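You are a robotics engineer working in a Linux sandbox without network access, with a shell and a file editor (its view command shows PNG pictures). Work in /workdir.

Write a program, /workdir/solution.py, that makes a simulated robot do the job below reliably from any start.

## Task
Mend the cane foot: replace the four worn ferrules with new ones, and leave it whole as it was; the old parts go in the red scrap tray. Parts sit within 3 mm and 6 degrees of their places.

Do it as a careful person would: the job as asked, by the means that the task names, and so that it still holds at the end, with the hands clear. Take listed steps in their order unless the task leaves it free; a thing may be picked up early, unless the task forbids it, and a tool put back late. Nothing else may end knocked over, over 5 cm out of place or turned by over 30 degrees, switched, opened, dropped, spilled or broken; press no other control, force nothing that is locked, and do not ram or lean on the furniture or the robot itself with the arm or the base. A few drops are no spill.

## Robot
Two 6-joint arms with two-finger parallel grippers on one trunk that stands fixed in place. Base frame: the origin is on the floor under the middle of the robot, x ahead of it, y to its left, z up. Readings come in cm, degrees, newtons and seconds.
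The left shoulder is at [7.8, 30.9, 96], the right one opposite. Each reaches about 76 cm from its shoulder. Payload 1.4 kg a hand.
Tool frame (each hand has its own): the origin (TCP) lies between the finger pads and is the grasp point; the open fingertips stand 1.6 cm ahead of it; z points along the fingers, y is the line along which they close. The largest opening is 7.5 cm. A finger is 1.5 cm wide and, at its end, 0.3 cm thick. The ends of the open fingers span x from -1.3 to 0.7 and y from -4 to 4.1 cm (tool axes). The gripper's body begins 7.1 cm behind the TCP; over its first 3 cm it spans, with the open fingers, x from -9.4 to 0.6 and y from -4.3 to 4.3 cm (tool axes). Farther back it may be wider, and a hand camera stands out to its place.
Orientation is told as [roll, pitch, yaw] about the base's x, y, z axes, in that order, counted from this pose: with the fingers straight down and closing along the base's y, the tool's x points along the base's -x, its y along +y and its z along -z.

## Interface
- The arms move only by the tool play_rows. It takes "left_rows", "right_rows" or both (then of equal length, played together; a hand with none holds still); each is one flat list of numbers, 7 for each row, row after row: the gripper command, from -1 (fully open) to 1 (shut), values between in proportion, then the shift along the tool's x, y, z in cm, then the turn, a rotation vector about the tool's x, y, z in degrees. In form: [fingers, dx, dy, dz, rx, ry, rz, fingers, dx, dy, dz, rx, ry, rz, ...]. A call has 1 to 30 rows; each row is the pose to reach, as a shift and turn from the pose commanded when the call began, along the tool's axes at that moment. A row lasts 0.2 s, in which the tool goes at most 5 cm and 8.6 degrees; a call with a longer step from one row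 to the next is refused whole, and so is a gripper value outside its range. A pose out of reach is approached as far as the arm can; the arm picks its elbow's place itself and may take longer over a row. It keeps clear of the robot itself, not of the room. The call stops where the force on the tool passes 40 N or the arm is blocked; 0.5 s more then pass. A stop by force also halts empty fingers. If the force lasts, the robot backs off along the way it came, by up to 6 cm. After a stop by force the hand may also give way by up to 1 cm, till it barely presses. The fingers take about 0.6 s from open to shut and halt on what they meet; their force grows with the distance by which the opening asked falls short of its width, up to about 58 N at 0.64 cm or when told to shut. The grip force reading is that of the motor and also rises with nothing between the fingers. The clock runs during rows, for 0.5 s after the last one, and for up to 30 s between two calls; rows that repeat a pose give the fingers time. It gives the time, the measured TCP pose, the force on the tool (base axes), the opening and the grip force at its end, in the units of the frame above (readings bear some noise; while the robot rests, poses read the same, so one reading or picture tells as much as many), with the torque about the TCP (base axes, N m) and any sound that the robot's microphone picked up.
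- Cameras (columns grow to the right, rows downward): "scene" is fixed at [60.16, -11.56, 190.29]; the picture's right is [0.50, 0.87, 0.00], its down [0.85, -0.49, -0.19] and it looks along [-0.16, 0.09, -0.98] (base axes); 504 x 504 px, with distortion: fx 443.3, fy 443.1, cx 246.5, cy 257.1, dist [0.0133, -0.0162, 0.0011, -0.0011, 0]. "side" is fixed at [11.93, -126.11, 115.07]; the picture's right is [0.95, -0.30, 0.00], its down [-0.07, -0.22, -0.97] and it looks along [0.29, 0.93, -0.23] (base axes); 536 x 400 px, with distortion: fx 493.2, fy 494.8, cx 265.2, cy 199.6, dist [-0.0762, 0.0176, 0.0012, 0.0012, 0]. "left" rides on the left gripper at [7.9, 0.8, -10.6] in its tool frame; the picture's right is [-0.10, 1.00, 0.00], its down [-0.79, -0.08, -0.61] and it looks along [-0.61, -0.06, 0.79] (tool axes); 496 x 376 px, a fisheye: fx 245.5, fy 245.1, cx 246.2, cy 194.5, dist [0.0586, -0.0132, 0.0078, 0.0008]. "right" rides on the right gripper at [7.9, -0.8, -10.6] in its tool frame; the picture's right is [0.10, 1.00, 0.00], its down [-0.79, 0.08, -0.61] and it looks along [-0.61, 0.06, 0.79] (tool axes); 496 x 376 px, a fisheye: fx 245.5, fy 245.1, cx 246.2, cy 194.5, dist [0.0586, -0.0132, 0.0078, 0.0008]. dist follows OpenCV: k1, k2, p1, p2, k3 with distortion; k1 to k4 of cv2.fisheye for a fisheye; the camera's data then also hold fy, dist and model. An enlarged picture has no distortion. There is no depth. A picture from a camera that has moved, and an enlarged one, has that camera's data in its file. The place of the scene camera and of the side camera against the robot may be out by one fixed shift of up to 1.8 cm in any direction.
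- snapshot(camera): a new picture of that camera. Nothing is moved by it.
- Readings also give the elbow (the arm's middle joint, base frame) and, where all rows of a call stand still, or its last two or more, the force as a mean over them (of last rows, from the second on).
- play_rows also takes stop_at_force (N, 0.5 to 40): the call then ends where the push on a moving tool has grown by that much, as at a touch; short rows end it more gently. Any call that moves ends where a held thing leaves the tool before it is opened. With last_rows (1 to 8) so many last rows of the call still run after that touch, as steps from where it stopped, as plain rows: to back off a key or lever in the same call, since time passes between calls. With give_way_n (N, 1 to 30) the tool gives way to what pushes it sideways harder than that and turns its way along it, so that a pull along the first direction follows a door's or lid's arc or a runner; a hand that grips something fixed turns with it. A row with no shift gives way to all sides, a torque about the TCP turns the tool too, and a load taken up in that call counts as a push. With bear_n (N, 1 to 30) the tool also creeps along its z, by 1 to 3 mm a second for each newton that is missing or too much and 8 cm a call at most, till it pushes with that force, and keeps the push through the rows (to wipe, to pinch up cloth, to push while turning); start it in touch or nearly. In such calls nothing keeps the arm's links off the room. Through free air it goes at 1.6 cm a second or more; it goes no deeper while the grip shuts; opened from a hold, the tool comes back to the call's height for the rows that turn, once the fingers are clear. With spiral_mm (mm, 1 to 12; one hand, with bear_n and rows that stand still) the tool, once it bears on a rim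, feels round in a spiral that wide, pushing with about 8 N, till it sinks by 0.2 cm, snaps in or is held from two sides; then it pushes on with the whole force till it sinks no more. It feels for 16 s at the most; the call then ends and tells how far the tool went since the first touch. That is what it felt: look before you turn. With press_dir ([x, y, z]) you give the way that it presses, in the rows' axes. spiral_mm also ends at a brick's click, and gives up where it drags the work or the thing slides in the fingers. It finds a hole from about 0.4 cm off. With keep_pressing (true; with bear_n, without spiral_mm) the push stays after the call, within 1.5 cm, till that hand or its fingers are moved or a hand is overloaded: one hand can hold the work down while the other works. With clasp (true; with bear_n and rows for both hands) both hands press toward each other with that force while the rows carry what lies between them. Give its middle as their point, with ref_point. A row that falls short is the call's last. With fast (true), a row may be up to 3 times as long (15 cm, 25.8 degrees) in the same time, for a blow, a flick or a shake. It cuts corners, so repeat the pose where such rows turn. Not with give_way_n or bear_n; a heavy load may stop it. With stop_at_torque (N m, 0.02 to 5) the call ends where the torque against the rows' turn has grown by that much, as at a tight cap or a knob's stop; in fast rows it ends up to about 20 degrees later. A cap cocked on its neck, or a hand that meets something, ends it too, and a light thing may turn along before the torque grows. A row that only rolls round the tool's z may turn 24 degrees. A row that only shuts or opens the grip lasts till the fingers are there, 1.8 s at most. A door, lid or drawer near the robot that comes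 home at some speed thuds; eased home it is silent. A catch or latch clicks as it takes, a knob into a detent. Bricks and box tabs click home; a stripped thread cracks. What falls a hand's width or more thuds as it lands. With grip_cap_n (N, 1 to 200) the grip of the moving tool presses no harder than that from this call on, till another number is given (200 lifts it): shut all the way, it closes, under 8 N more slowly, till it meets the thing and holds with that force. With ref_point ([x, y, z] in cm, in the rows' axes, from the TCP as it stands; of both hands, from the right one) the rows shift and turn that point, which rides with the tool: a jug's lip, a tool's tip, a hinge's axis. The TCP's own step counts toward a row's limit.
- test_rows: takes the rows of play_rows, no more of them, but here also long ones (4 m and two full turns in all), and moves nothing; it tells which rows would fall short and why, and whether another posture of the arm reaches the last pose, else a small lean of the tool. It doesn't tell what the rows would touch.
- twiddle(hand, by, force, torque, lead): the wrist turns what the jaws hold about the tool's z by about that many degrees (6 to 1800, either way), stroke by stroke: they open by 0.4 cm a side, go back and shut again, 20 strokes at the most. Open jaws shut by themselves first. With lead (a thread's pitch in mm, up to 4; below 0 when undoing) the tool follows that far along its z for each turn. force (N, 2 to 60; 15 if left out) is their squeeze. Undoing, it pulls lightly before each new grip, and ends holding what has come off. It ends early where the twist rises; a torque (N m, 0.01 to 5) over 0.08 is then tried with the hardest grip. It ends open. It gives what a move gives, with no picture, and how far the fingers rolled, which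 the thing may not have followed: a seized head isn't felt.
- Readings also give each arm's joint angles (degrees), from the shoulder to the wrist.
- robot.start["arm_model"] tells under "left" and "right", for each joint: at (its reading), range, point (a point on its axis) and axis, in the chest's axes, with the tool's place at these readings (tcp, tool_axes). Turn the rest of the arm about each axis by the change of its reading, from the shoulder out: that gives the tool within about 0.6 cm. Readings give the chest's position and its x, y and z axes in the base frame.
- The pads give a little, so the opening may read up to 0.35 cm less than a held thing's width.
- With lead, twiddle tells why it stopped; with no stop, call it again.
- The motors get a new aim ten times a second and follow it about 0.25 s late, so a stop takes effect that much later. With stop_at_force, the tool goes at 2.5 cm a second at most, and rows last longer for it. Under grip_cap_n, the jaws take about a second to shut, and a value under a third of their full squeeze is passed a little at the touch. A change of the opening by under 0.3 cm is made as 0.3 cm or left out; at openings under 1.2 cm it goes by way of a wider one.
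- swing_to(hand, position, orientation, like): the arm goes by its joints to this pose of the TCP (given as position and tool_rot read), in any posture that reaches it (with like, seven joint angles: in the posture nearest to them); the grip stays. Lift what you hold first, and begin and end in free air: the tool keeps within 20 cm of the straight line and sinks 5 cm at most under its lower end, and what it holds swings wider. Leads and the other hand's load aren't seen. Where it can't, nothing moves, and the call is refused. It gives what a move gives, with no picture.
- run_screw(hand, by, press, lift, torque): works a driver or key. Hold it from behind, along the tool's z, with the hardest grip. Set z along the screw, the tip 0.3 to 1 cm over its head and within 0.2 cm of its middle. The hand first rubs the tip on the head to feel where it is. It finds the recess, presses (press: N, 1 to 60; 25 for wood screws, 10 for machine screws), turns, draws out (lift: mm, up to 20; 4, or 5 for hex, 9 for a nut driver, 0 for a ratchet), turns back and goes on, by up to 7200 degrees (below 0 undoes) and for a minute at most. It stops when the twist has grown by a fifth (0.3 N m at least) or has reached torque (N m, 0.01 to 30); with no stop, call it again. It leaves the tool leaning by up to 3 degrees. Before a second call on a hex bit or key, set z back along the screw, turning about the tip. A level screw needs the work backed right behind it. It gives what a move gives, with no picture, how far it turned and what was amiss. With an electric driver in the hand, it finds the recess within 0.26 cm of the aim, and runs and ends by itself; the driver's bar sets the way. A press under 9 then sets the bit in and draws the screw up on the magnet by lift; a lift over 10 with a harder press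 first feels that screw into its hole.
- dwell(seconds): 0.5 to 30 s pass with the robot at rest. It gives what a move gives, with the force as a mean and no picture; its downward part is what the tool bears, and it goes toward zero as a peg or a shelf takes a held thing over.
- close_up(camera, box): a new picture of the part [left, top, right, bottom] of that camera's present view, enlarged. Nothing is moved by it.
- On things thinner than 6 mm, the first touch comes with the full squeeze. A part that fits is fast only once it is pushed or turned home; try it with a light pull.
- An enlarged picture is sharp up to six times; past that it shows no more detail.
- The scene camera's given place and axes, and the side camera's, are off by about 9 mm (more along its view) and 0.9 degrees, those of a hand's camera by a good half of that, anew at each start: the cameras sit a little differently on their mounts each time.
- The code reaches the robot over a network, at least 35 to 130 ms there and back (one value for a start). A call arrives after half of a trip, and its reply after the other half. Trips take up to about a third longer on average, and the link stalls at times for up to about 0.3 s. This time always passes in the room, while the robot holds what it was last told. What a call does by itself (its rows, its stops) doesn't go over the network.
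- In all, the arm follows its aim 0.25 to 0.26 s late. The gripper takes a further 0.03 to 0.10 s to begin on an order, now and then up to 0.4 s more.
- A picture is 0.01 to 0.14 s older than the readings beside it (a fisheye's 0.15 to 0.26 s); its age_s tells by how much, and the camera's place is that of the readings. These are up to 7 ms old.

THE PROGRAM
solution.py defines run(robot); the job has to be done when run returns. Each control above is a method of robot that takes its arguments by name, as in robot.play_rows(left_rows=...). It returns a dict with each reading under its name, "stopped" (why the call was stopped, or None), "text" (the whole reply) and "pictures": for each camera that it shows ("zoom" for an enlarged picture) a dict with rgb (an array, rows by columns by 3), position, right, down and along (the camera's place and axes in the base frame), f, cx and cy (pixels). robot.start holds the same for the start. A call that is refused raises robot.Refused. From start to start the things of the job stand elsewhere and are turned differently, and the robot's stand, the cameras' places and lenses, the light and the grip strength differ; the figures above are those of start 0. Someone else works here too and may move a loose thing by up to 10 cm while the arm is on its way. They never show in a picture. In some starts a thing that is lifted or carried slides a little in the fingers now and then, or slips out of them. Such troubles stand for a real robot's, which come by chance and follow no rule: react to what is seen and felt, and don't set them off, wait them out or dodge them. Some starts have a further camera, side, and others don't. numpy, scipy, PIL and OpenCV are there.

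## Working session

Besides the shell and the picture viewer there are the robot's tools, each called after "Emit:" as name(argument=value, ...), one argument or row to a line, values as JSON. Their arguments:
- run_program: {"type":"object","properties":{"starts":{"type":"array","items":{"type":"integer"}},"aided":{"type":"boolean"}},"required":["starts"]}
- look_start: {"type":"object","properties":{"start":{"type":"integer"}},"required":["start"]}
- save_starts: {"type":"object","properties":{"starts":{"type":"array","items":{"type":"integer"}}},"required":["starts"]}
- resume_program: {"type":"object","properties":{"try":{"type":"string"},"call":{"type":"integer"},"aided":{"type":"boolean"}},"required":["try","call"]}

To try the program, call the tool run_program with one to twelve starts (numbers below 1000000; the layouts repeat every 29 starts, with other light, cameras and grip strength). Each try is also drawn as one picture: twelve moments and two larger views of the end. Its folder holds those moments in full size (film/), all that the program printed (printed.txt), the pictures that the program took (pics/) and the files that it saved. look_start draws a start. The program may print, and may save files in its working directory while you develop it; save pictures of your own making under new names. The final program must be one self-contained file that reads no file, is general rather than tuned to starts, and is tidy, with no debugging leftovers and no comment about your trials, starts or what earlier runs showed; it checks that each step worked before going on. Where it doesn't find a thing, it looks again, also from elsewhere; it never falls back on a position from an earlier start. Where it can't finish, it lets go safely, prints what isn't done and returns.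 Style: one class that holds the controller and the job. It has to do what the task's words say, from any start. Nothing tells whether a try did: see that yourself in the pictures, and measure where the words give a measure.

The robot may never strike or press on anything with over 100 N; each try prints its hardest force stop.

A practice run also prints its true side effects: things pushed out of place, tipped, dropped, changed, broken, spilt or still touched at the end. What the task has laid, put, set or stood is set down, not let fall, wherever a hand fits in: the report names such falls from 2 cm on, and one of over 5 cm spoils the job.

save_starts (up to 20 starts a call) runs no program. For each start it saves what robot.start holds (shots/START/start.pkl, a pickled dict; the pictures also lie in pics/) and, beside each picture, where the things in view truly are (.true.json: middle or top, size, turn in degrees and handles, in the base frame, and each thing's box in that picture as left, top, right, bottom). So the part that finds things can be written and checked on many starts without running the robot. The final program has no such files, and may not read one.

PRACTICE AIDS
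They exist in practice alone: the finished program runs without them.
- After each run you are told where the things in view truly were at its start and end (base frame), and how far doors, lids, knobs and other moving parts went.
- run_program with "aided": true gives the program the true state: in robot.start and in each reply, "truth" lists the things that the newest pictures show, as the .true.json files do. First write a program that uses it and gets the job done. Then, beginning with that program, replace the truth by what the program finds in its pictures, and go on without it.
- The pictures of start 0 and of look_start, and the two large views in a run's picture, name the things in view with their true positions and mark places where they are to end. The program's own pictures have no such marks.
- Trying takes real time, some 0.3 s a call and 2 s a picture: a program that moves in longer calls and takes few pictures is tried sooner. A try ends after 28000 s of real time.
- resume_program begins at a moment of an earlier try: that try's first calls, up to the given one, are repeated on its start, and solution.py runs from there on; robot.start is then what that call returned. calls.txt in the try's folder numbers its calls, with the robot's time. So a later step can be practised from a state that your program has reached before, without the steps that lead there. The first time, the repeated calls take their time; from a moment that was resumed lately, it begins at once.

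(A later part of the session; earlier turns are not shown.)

```bash
cd /workdir && awk '/^survey #58/,/^fetch #140/' runs/035_start62/trace.txt | cut -c1-220 | head -150
```

```text
survey #58 t104
    59 t107 l at [ 23.02  16.23 103.46] t 19 az -40 miss [0.45 0.15 0.88] F [3.0, 0.3, 3.1] w 4.16
      tray#60 namespace(pos=array([56.58, 32.18, 73.85]), yaw=np.float64(2.6811348621661764), share=0.8191881918819188)
      loose#61 0.97 at [24.56 62.8  75.  ] d [-0.11  0.47 -0.35] axis [ 0.34 -0.93  0.16]
      loose#62 0.92 at [22.79 45.99 75.27] d [ 0.46 -0.01 -0.08] axis [-0.98 -0.18  0.13]
      loose#63 0.85 at [29.54 30.12 75.38] d [-0.12  0.12  0.03] axis [-0.59  0.79  0.14]
      loose#64 0.96 at [53.32 36.41 75.3 ] d [ 0.32  0.07 -0.05] axis [-0.03 -0.01  1.  ]
      loose#64 0.98 at [53.83 31.02 75.38] d [0.16 0.36 0.04] axis [-0.03 -0.01  1.  ]
      loose#65 0.97 at [59.37 32.45 75.47] d [0.37 0.11 0.13] axis [-0.03 -0.    1.  ]
      loose#65 0.96 at [62.69 28.2  75.53] d [0.03 0.53 0.18] axis [-0.03 -0.    1.  ]
      loose#66 0.43 at [73.78 34.69 75.62] d [-0.22  1.36  0.27] axis [ 0.71 -0.69  0.1 ]
      loose#67 0.38 at [47.81 61.71 75.43] d [1.14 0.04 0.08] axis [ 0.72 -0.68  0.14]
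      loose#68 0.35 at [71.42 37.24 75.59] d [0.42 0.57 0.24] axis [ 0.73 -0.67  0.14]
      loose#69 0.37 at [62.59 46.17 75.54] d [0.26 0.51 0.19] axis [ 0.63 -0.76  0.15]
    70 t120 l at [ 21.47  45.41 102.26] t 17 az 46 miss [ 0.17  0.12 -0.32] F [1.0, -1.0, 2.1] w 4.16
      tray#71 namespace(pos=array([56.58, 32.18, 73.85]), yaw=np.float64(2.6811348621661764), share=0.8210332103321033)
      loose#72 0.93 at [ 9.84 57.5  75.28] d [-0.16 -0.17 -0.07] axis [ 0.79 -0.23  0.56]
   loose [([24.6, 62.6, 75.4], 'new'), ([22.8, 46.0, 75.3], 'new'), ([29.5, 30.2, 75.3], 'new'), ([53.2, 36.2, 75.9], 'worn'), ([53.7, 30.8, 75.9], 'worn'), ([59.3, 32.3, 75.9], 'worn'), ([62.6, 28.1, 75.9], 'worn'), ([1
fetch #72 t120 [29.54 30.15 75.31] [40.54 20.23 84.25]
plan_pick #72 t120 [29.54 30.15 75.31] [40.54 20.23 84.25]
   -> left hold [0.54 0.   1.44] [-0.71 -0.   -0.71] cpu 6.0
    73 t131 l at [28.43 30.77 80.95] t -37 az 126 miss [-0.33 -0.42 -0.18] F [-1.3, 1.7, 2.6] w 7.48
      loose#74 0.82 at [28.54 29.45 73.95] d [-1.   -0.7  -1.36] axis [-0.57  0.81  0.1 ]
    75 t134 l at [27.48 30.31 77.66] t -39 az 125 miss [-0.29 -0.23 -0.06] F [-1.6, 0.3, 3.2] w 4.76
    76 t137 l at [27.64 30.6  77.81] t -40 az 125 miss [-0.13  0.06  0.09] F [-0.8, 1.1, 2.9] w 4.76
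    77 t139 l at [28.05 30.93 75.4 ] t -39 az 126 miss [0.28 0.39 0.68] F [-5.6, 5.0, 25.6] w 4.76 touch
Trouble: the left hand shut on 4.6 cm, which is no ferrule
recover #79 t146
    82 t150 l at [28.9  31.6  79.73] t -39 az 127 miss [0.21 0.18 0.13] F [-1.3, 0.1, -3.6] w 4.96 touch
survey #82 t150
    83 t156 l at [ 22.38  15.73 103.01] t 19 az -40 miss [-0.19 -0.35  0.43] F [1.5, 1.2, -1.8] w 4.96
      tray#84 namespace(pos=array([56.63, 31.98, 73.85]), yaw=np.float64(2.7064553601959016), share=0.8175182481751825)
      loose#85 0.96 at [24.57 62.77 75.04] d [-0.1   0.44 -0.3 ] axis [ 0.35 -0.92  0.16]
      loose#86 0.92 at [22.78 46.05 75.16] d [ 0.45  0.05 -0.18] axis [-0.98 -0.18  0.13]
      loose#87 0.93 at [29.97 30.52 75.02] d [ 0.3  -0.48 -0.33] axis [-0.54  0.83  0.14]
      loose#88 0.98 at [53.83 31.   75.42] d [0.16 0.33 0.07] axis [-0.03 -0.01  1.  ]
      loose#88 0.96 at [53.32 36.4  75.31] d [ 0.32  0.06 -0.04] axis [-0.03 -0.01  1.  ]
      loose#89 0.97 at [59.38 32.47 75.41] d [0.38 0.14 0.07] axis [-0.03 -0.    1.  ]
      loose#89 0.97 at [62.68 28.19 75.57] d [0.02 0.52 0.22] axis [-0.03 -0.    1.  ]
      loose#90 0.55 at [11.07 57.54 74.71] d [ 0.41 -1.46 -0.63] axis [ 0.01  0.03 -1.  ]
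      loose#91 0.43 at [73.78 34.7  75.59] d [-0.22  1.36  0.25] axis [ 0.71 -0.7   0.1 ]
      loose#92 0.38 at [47.81 61.7  75.44] d [1.14 0.03 0.09] axis [ 0.73 -0.68  0.13]
      loose#93 0.35 at [71.39 37.23 75.61] d [0.39 0.57 0.26] axis [ 0.73 -0.67  0.14]
      loose#94 0.36 at [62.59 46.18 75.54] d [0.26 0.51 0.19] axis [ 0.62 -0.77  0.16]
    95 t169 l at [ 20.88  45.37 102.23] t 17 az 45 miss [-0.42  0.08 -0.35] F [0.3, -3.1, -0.3] w 4.96
      tray#96 namespace(pos=array([56.63, 31.98, 73.85]), yaw=np.float64(2.7064553601959016), share=0.8175182481751825)
      loose#97 0.94 at [ 9.85 57.45 75.34] d [ 0.19  0.12 -0.01] axis [ 0.8  -0.21  0.56]
   loose [([24.6, 62.6, 75.4], 'new'), ([22.8, 46.0, 75.3], 'new'), ([30.0, 30.4, 75.3], 'new'), ([53.7, 30.8, 75.9], 'worn'), ([53.2, 36.2, 75.9], 'worn'), ([59.3, 32.3, 75.9], 'worn'), ([62.6, 28.1, 75.9], 'worn'), ([1
fetch #97 t169 [22.79 45.98 75.3 ] [40.54 20.23 84.25]
plan_pick #97 t169 [22.79 45.98 75.3 ] [40.54 20.23 84.25]
   -> left hold [-0.2  0.   0.9] [-0.1   0.99 -0.1 ] cpu 4.3
    98 t178 l at [23.23 45.79 81.29] t 7 az 105 miss [0.34 0.11 0.13] F [0.1, -0.1, 3.2] w 7.48
      loose#99 0.76 at [21.17 45.82 75.32] d [-1.63 -0.16  0.02] axis [-0.97 -0.15  0.19]
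      STOP 101 unable to reach a pose []
Trouble: the left arm was unable to reach a pose
recover #101 t181
    103 t184 l at [22.71 45.84 84.79] t 8 az 105 miss [ 0.32  0.12 -0.  ] F [-0.7, 0.1, -3.2] w 5.56 touch
survey #103 t184
    104 t189 l at [ 22.4   15.8  103.27] t 20 az -41 miss [-0.17 -0.28  0.69] F [0.3, 1.5, -1.4] w 5.56
      tray#105 namespace(pos=array([56.6 , 31.97, 73.85]), yaw=np.float64(2.707672763149033), share=0.8171846435100548)
      loose#106 0.96 at [24.57 62.75 75.08] d [-0.09  0.41 -0.27] axis [ 0.35 -0.93  0.16]
      loose#107 0.92 at [22.78 46.05 75.17] d [ 0.45  0.05 -0.18] axis [-0.98 -0.18  0.13]
      loose#108 0.94 at [29.97 30.5  75.07] d [ 0.3  -0.5  -0.28] axis [-0.54  0.83  0.14]
      loose#109 0.96 at [53.32 36.41 75.29] d [ 0.32  0.08 -0.06] axis [-0.03 -0.    1.  ]
      loose#109 0.97 at [53.82 31.01 75.42] d [0.16 0.34 0.08] axis [-0.03 -0.01  1.  ]
      loose#110 0.97 at [59.38 32.46 75.44] d [0.38 0.12 0.1 ] axis [-0.03 -0.    1.  ]
      loose#110 0.96 at [62.69 28.2  75.54] d [0.02 0.53 0.19] axis [-0.03 -0.    1.  ]
      loose#111 0.44 at [73.79 34.69 75.6 ] d [-0.21  1.36  0.26] axis [ 0.71 -0.7   0.1 ]
      loose#112 0.34 at [47.79 61.66 75.41] d [ 1.12 -0.01  0.06] axis [ 0.7  -0.7   0.13]
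      loose#113 0.33 at [71.65 36.92 75.6 ] d [0.65 0.25 0.26] axis [-0.67  0.73  0.13]
      loose#114 0.27 at [10.29 58.3  75.19] d [-1.04 -0.7  -0.15] axis [ 0.38 -0.73  0.57]
      loose#115 0.35 at [62.58 46.2  75.55] d [0.25 0.53 0.2 ] axis [ 0.61 -0.78  0.15]
    116 t203 l at [ 21.12  45.32 102.32] t 17 az 47 miss [-0.18  0.03 -0.26] F [1.7, -1.2, 2.3] w 5.56
      tray#117 namespace(pos=array([56.58, 32.18, 73.85]), yaw=np.float64(2.6811348621661764), share=0.8210332103321033)
      loose#118 0.93 at [ 9.87 57.43 75.36] d [0.2  0.09 0.02] axis [ 0.79 -0.22  0.57]
   loose [([24.6, 62.6, 75.3], 'new'), ([22.8, 46.0, 75.3], 'new'), ([30.0, 30.4, 75.3], 'new'), ([53.2, 36.2, 75.9], 'worn'), ([53.7, 30.8, 75.9], 'worn'), ([59.3, 32.3, 75.9], 'worn'), ([62.6, 28.1, 75.9], 'worn'), ([1
fetch #118 t203 [24.6  62.56 75.35] [40.54 20.23 84.25]
plan_pick #118 t203 [24.6  62.56 75.35] [40.54 20.23 84.25]
   -> left hold [0.54 0.   1.44] [-0.71 -0.   -0.71] cpu 6.0
    119 t216 l at [25.29 61.32 81.1 ] t -35 az -69 miss [ 0.24 -0.04 -0.09] F [1.2, 1.1, 3.4] w 7.48
      loose#120 0.87 at [23.71 62.3  75.41] d [-0.89 -0.27  0.07] axis [ 0.34 -0.93  0.12]
    121 t218 l at [24.28 60.85 79.02] t -38 az -70 miss [ 0.12 -0.21 -0.2 ] F [-0.9, -0.3, 2.8] w 4.76
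    122 t221 l at [24.05 61.22 79.29] t -38 az -70 miss [-0.11  0.16  0.07] F [0.4, -0.3, 3.6] w 4.76
    123 t222 l at [24.22 61.18 76.31] t -38 az -70 miss [0.06 0.12 0.09] F [-2.2, -0.8, 3.7] w 4.76 touch
    125 t227 l at [24.39 61.19 80.9 ] t -38 az -70 miss [ 0.06  0.01 -0.42] F [-1.0, 0.4, -3.6] w 2.92
put_on #125 t227 [40.54 20.23 84.25]
    126 t233 l at [39.74 20.46 91.54] t 45 az 8 miss [-0.09  0.38 -0.23] F [0.0, 1.5, -5.1] w 2.92
      fit#127 ferrule 0.96 at [40.29 20.59 90.38] d [-0.03  0.02  0.2 ] axis [ 0.02 -0.01  1.  ]
      fit#127 rod 0.75 at [40.58 20.25 84.89] d [ 0.12  0.08 -0.18] axis [-0.07 -0.06  1.  ]
    128 t236 l at [39.75 19.89 88.79] t 48 az 7 miss [-0.08 -0.12  0.06] F [0.7, 1.4, 3.1] w 2.92
      fit#129 ferrule 0.95 at [40.43 20.04 87.67] d [ 0.02  0.   -0.01] axis [-0.03 -0.03  1.  ]
      fit#129 rod 0.79 at [40.74 20.07 84.92] d [ 0.15 -0.17  0.03] axis [ 0.03 -0.05  1.  ]
    130 t239 l at [40.11 19.76 88.9 ] t 47 az 8 miss [0.02 0.   0.19] F [1.0, 0.5, 3.4] w 2.92
      fit#131 ferrule 0.96 at [40.71 19.9  87.76] d [-0.02 -0.    0.01] axis [ 0.   -0.05  1.  ]
      fit#131 rod 0.78 at [40.74 20.07 84.96] d [0.01 0.   0.04] axis [ 0.03 -0.05  1.  ]
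    132 t240 l at [40.1  19.75 87.9 ] t 47 az 8 miss [-0.01 -0.01  0.11] F [0.1, 0.4, 3.5] w 2.96 touch
    133 t245 l at [40.31 19.9  86.65] t 48 az 8 miss [0.3  0.16 0.36] F [-3.3, 1.1, 1.7] w 3.12 touch
      fit#134 ferrule 0.95 at [40.98 20.11 85.52] d [0.03 0.01 0.01] axis [ 0.04 -0.06  1.  ]
    136 t248 l at [40.28 19.92 90.57] t 48 az 8 miss [0.03 0.04 0.02] F [-2.0, -0.1, -3.1] w 5.0
press_home #136 t248 [40.54 20.23 84.25]
seize #136 t248 [40.54 20.23 84.25]
    137 t251 l at [40.08 20.32 90.47] t 12 az -15 miss [-0.1  -0.01  0.  ] F [-8.3, 0.2, -0.9] w 7.52
      fit#138 ferrule 0.44 at [40.46 20.3  84.39] d [-0.01  0.13  0.12] axis [ 0.01 -0.04  1.  ]
      fit#138 rod 0.43 at [41.55 19.23 87.36] d [ 1.09 -0.93  2.29] axis [0.05 0.06 1.  ]
Trouble: no ferrule is to be seen on a leg
recover #138 t251
survey #139 t253
    140 t255 l at [ 22.48  16.26 102.85] t 19 az -40 miss [-0.09  0.18  0.27] F [2.4, -1.1, 3.1] w 7.52
      tray#141 namespace(pos=array([56.65, 32.01, 73.85]), yaw=np.float64(2.7060878707063796), share=0.8135283363802559)
      loose#142 0.92 at [22.79 46.   75.26] d [ 0.12 -0.   -0.08] axis [-0.98 -0.18  0.13]
      loose#143 0.96 at [53.32 36.4  75.31] d [ 0.32  0.07 -0.03] axis [-0.03 -0.01  1.  ]
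      loose#143 0.98 at [53.82 31.   75.44] d [0.15 0.34 0.09] axis [-0.03 -0.01  1.  ]
      loose#144 0.97 at [59.37 32.44 75.49] d [0.37 0.11 0.14] axis [-0.03 -0.    1.  ]
      loose#144 0.96 at [62.69 28.19 75.55] d [0.02 0.53 0.2 ] axis [-0.03 -0.    1.  ]
      loose#145 0.94 at [29.98 30.36 75.41] d [-1.02  0.7   0.06] axis [-0.54  0.83  0.15]
      loose#146 0.43 at [73.78 34.7  75.59] d [-0.22  1.36  0.25] axis [ 0.71 -0.7   0.1 ]
      loose#147 0.38 at [47.81 61.7  75.45] d [1.14 0.03 0.11] axis [ 0.73 -0.67  0.13]
      loose#148 0.36 at [63.54 45.37 75.55] d [0.54 0.37 0.2 ] axis [ 0.73 -0.67  0.14]
      loose#149 0.36 at [71.71 36.89 75.57] d [0.71 0.22 0.22] axis [-0.66  0.74  0.13]
    150 t268 l at [ 21.15  45.43 102.18] t 17 az 47 miss [-0.15  0.14 -0.4 ] F [0.3, -2.4, 0.5] w 7.52
      tray#151 namespace(pos=array([56.6 , 31.96, 73.85]), yaw=np.float64(2.701784811139228), share=0.8175182481751825)
      loose#152 0.93 at [ 9.81 57.58 75.14] d [-0.19 -0.09 -0.21] axis [ 0.8  -0.22  0.56]
   loose [([22.8, 46.0, 75.3], 'new'), ([53.2, 36.2, 75.9], 'worn'), ([53.7, 30.8, 75.9], 'worn'), ([59.3, 32.3, 75.9], 'worn'), ([62.6, 28.1, 75.9], 'worn'), ([30.0, 30.4, 75.3], 'new'), ([10.0, 57.1, 76.0], 'new')] tra
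press_home #152 t268 [40.54 20.23 84.25]
seize #152 t268 [40.54 20.23 84.25]
    153 t274 l at [40.16 20.28 90.72] t 12 az -45 miss [-0.12 -0.21  0.25] F [-6.4, 2.8, -0.3] w 7.52
      fit#154 ferrule 0.86 at [40.61 19.92 84.34] d [ 0.14 -0.24  0.07] axis [ 0.02 -0.05  1.  ]
    155 t276 l at [40.63 19.81 88.68] t 10 az -46 miss [ 0.26 -0.31  0.11] F [-0.5, 0.1, 2.7] w 4.8
    156 t279 l at [40.36 20.07 88.4 ] t 9 az -45 miss [-0.01 -0.05 -0.17] F [0.7, 0.0, 2.2] w 4.8
    157 t280 l at [40.5  20.07 85.67] t 10 az -45 miss [ 0.13 -0.05  0.1 ] F [0.9, 0.5, 2.4] w 4.8 touch
    159 t283 l at [40.41 19.97 85.59] t 10 az -45 miss [ 1.15 -0.26  1.58] F [-1.5, 1.4, 11.4] w 3.04 touch
      HEARD 160 None ['heard: snap']
    160 t285 l at [40.44 19.96 85.57] t 9 az -45 miss [ 0.45 -0.09  0.6 ] F [-0.9, -0.9, -1.3] w 3.04 touch
    162 t288 l at [40.13 20.19 90.18] t 8 az -45 miss [-0.02  0.09 -0.41] F [0.6, -0.2, -3.6] w 4.96
fetch #162 t288 [10.   57.06 75.96] [49.11 28.63 84.25]
plan_pick #162 t288 [10.   57.06 75.96] [49.11 28.63 84.25]
   -> left hold [0.6  0.   1.37] [-0.77 -0.   -0.64] cpu 7.1
    163 t300 l at [10.85 56.89 82.48] t -5 az -15 miss [0.13 0.03 0.21] F [2.2, 4.2, -1.1] w 7.44
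      loose#164 0.84 at [ 8.6  56.85 76.38] d [-1.4  -0.21  0.42] axis [ 0.84 -0.21  0.51]
    165 t303 l at [ 9.48 56.74 80.73] t -10 az -15 miss [0.08 0.09 0.09] F [-1.1, 0.7, 2.9] w 4.76
    166 t305 l at [ 9.39 56.65 77.64] t -10 az -15 miss [-0.01  0.    0.  ] F [-0.4, 0.0, 3.2] w 4.76 touch
    168 t308 l at [ 9.34 56.5  82.33] t -10 az -14 miss [-0.03 -0.08 -0.17] F [-0.7, -0.6, -3.9] w 2.92
put_on #168 t308 [49.11 28.63 84.25]
    169 t314 l at [48.09 28.88 91.45] t 50 az -0 miss [-0.01  0.25 -0.19] F [-0.4, 1.5, -4.0] w 2.92
      fit#170 ferrule 0.93 at [48.95 28.89 90.52] d [0.21 0.02 0.38] axis [ 0.05 -0.01  1.  ]
      fit#170 rod 0.81 at [48.97 28.41 84.71] d [ 0.2  -0.22 -0.28] axis [-0.06 -0.05  1.  ]
    171 t317 l at [47.93 28.34 88.45] t 54 az -0 miss [-0.01  0.03  0.04] F [0.8, 1.0, 3.9] w 2.92
      fit#172 ferrule 0.93 at [48.84 28.39 87.6 ] d [-0.05  0.    0.01] axis [-0.03 -0.02  1.  ]
      fit#172 rod 0.74 at [49.34 28.32 84.58] d [ 0.37 -0.09 -0.13] axis [ 0.04 -0.04  1.  ]
    173 t320 l at [48.26 28.25 88.08] t 53 az 0 miss [-0.21  0.11 -0.01] F [-0.5, 1.2, 3.0] w 3.12
```

```bash
cd /workdir && awk '/^fetch #191/,/^fetch #419/' runs/035_start62/trace.txt | grep -v "loose#.* 0\.[2345]" | grep -v "\[5[0-9]\.\|\[6[0-9]\." | cut -c1-260 | head -150; grep "^   loose" runs/035_start62/trace.txt | tail -9 | sed 's/(\[[56][0-9][^)]*worn.), //g' | cut -c1-250
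```

```text
   -> left hold [0.54 0.   1.44] [-0.71 -0.   -0.71] cpu 5.0
    192 t363 l at [29.07 31.58 80.71] t -36 az 124 miss [-0.19  0.11 -0.46] F [0.6, 0.2, 2.4] w 7.48
      loose#193 0.80 at [28.96 29.8  73.94] d [-1.02 -0.59 -1.4 ] axis [-0.53  0.85  0.09]
    194 t367 l at [28.09 30.9  77.75] t -39 az 122 miss [-0.16 -0.04  0.06] F [-0.4, 2.3, 2.9] w 4.76
    195 t368 l at [28.24 31.02 75.56] t -40 az 122 miss [-0.01  0.08  0.87] F [-3.6, 2.8, 25.7] w 4.76 touch
Trouble: the left hand shut on 4.6 cm, which is no ferrule
recover #197 t375
    200 t380 l at [28.91 31.45 80.02] t -41 az 123 miss [0.11 0.07 0.2 ] F [0.2, 1.3, -3.8] w 5.04 touch
survey #200 t380
    201 t385 l at [ 22.31  16.   102.72] t 19 az -40 miss [-0.26 -0.08  0.14] F [1.3, 0.8, -3.9] w 5.04
      loose#203 0.92 at [22.78 46.03 75.2 ] d [ 0.12  0.03 -0.14] axis [-0.98 -0.18  0.13]
    210 t397 l at [ 21.07  45.37 102.47] t 17 az 45 miss [-0.23  0.08 -0.11] F [-1.3, -4.4, -5.1] w 5.04
    218 t407 l at [ 22.39  15.76 102.93] t 19 az -41 miss [-0.18 -0.32  0.35] F [2.7, -0.4, 1.5] w 5.04
    224 t413 l at [33.42  6.55 99.87] t 6 az -40 miss [-0.15 -0.3   0.02] F [-6.4, 5.5, -4.3] w 5.04
    232 t421 l at [ 42.22  30.24 100.  ] t 6 az 0 miss [0.23 0.25 0.15] F [-1.1, -0.1, 0.9] w 5.04
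    239 t428 l at [ 33.51  53.28 100.3 ] t 6 az 40 miss [-0.06  0.15  0.45] F [1.7, 1.9, 1.9] w 5.04
   -> left hold [-1.25  0.    0.61] [ 1.   -0.    0.09] cpu 4.2
    250 t442 l at [21.29 45.46 80.98] t -13 az 11 miss [-0.43 -0.32 -0.18] F [3.4, 2.9, -2.3] w 7.52
    252 t445 l at [20.91 45.85 79.47] t -14 az 8 miss [ 0.2   0.09 -0.01] F [-1.3, 2.1, 2.7] w 4.8
    253 t446 l at [20.46 45.58 77.06] t -15 az 9 miss [-0.25 -0.18  0.58] F [-0.4, -0.4, 9.3] w 4.8 touch
      STOP 256 stopped in row 5 (left hand): the held thing left the tool; the commanded pose is now the measured one []
Trouble: the left arm was stopped in row 5 (left hand): the held thing left the tool; the commanded pose is now the measured one
recover #256 t452
    260 t458 l at [20.08 45.26 84.96] t -16 az 9 miss [-0.24 -0.27 -0.16] F [0.2, -0.3, -3.9] w 5.0 touch
survey #260 t458
    261 t461 l at [ 22.43  15.99 101.82] t 17 az -40 miss [-0.14 -0.09 -0.76] F [0.3, 1.5, -3.6] w 5.0
    269 t471 l at [ 20.95  45.05 102.96] t 19 az 45 miss [-0.35 -0.24  0.38] F [-1.0, -3.4, -4.7] w 5.0
    278 t482 l at [ 22.76  15.76 102.74] t 18 az -40 miss [ 0.19 -0.32  0.16] F [-0.9, 3.1, -3.8] w 5.0
    284 t488 l at [33.16  6.89 99.64] t 5 az -40 miss [-0.41  0.04 -0.21] F [-5.6, 4.3, -3.3] w 5.0
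    294 t496 l at [ 42.    30.06 100.09] t 6 az 1 miss [0.01 0.07 0.24] F [-8.6, 0.6, -3.8] w 5.0
    302 t504 l at [33.24 53.27 99.84] t 6 az 40 miss [-0.33  0.14 -0.01] F [-6.9, -5.0, -4.3] w 5.0
   -> left hold [-1.21  0.    0.97] [ 0.97 -0.   -0.26] cpu 5.1
    313 t522 l at [29.25 31.58 80.8 ] t 6 az -56 miss [ 0.03  0.12 -0.35] F [4.2, 0.4, -1.7] w 7.52
      loose#314 0.80 at [29.47 30.09 75.09] d [-0.47 -0.27 -0.24] axis [-0.52  0.84  0.16]
    315 t525 l at [29.08 31.04 78.96] t 6 az -58 miss [ 0.29 -0.16  0.02] F [0.9, 1.7, 3.6] w 4.8
    316 t527 l at [28.71 31.18 79.05] t 6 az -58 miss [-0.08 -0.02  0.11] F [0.9, -0.3, 3.1] w 4.8
    317 t529 l at [28.8  31.21 76.03] t 5 az -58 miss [0.01 0.01 0.09] F [0.4, 0.0, 3.4] w 4.8 touch
    319 t533 l at [28.55 31.25 80.88] t 5 az -58 miss [-0.13  0.03 -0.04] F [-0.7, -1.0, -4.0] w 2.96
    320 t536 l at [37.48 35.65 79.33] t 7 az -80 miss [0.04 0.01 0.2 ] F [-5.6, -1.4, 0.8] w 2.96
    321 t538 l at [37.54 35.6  76.13] t 7 az -80 miss [ 0.1  -0.04  0.2 ] F [0.0, -0.4, 2.9] w 2.96 touch
    323 t541 l at [37.39 35.59 81.68] t 7 az -80 miss [-0.22 -0.03 -0.4 ] F [-0.2, -1.0, -3.8] w 4.16
   -> left hold [0.6  0.   1.37] [-0.77 -0.   -0.64] cpu 6.4
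    325 t555 l at [37.47 35.69 81.24] t -32 az 99 miss [0.02 0.13 0.08] F [0.8, -0.3, 2.4] w 7.44
      loose#326 0.88 at [37.17 34.05 74.43] d [-0.5  -0.28 -0.89] axis [-0.18  0.97  0.14]
    327 t558 l at [36.8  35.21 78.24] t -32 az 100 miss [-0.14 -0.06 -0.04] F [-1.2, -0.9, 2.6] w 4.76
    328 t559 l at [36.97 35.34 75.3 ] t -32 az 100 miss [0.03 0.07 0.02] F [-2.9, -2.4, 2.4] w 4.76 touch
    330 t563 l at [37.23 35.36 80.02] t -32 az 100 miss [ 0.17  0.   -0.25] F [0.1, 0.4, -3.3] w 3.04
      HEARD 349 None ['heard: snap']
survey #351 t603
    352 t606 l at [ 22.37  16.17 103.03] t 19 az -40 miss [-0.2   0.09  0.45] F [2.8, -0.5, 3.4] w 4.96
Trouble: no way to pick up a ferrule
recover #359 t606
survey #360 t614
Trouble: no way to pick up a ferrule
recover #366 t614
survey #367 t621
    375 t632 l at [ 21.37  45.17 102.27] t 17 az 45 miss [ 0.07 -0.12 -0.31] F [-1.0, -4.7, -4.7] w 4.96
    387 t644 l at [ 22.6   15.73 103.06] t 20 az -41 miss [ 0.03 -0.35  0.48] F [3.1, -0.4, 1.4] w 4.96
    394 t651 l at [33.29  6.83 99.37] t 5 az -40 miss [-0.28 -0.02 -0.48] F [-7.3, 4.8, -4.1] w 4.96
      loose#397 0.60 at [48.96 25.   75.49] d [ 0.62 -0.33  0.14] axis [-0.73 -0.24  0.64]
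    401 t658 l at [41.96 30.52 99.66] t 5 az 1 miss [-0.03  0.53 -0.19] F [-7.0, -1.3, -3.9] w 4.96
    409 t664 l at [33.43 53.03 99.84] t 6 az 40 miss [-0.14 -0.1  -0.01] F [0.2, -0.6, -0.1] w 4.96
   loose [([54.0, 9.7, 76.0], 'new')] tray [56.57 31.89 73.85] board [16.   53.   73.85]
   loose [([54.0, 9.7, 76.0], 'new')] tray [56.61 31.99 73.85] board [16.33 52.67 73.85]
   loose [([54.0, 9.7, 76.0], 'new')] tray [56.58 31.92 73.85] board [16.33 52.67 73.85]
   loose [([54.0, 9.7, 76.0], 'new')] tray [56.58 31.95 73.85] board [16.33 52.67 73.85]
   loose [([54.0, 9.7, 76.0], 'new')] tray [56.63 31.99 73.85] board [16.33 52.67 73.85]
   loose [([54.0, 9.7, 76.0], 'new')] tray [56.61 31.94 73.85] board [16.33 52.67 73.85]
   loose [([54.0, 9.7, 76.0], 'new')] tray [56.61 31.95 73.85] board [16.33 52.67 73.85]
   loose [([54.0, 9.7, 76.0], 'new')] tray [56.52 31.95 73.85] board [16.33 52.67 73.85]
   loose [([54.0, 9.7, 76.0], 'new')] tray [56.62 31.93 73.85] board [16.33 52.67 73.85]
```

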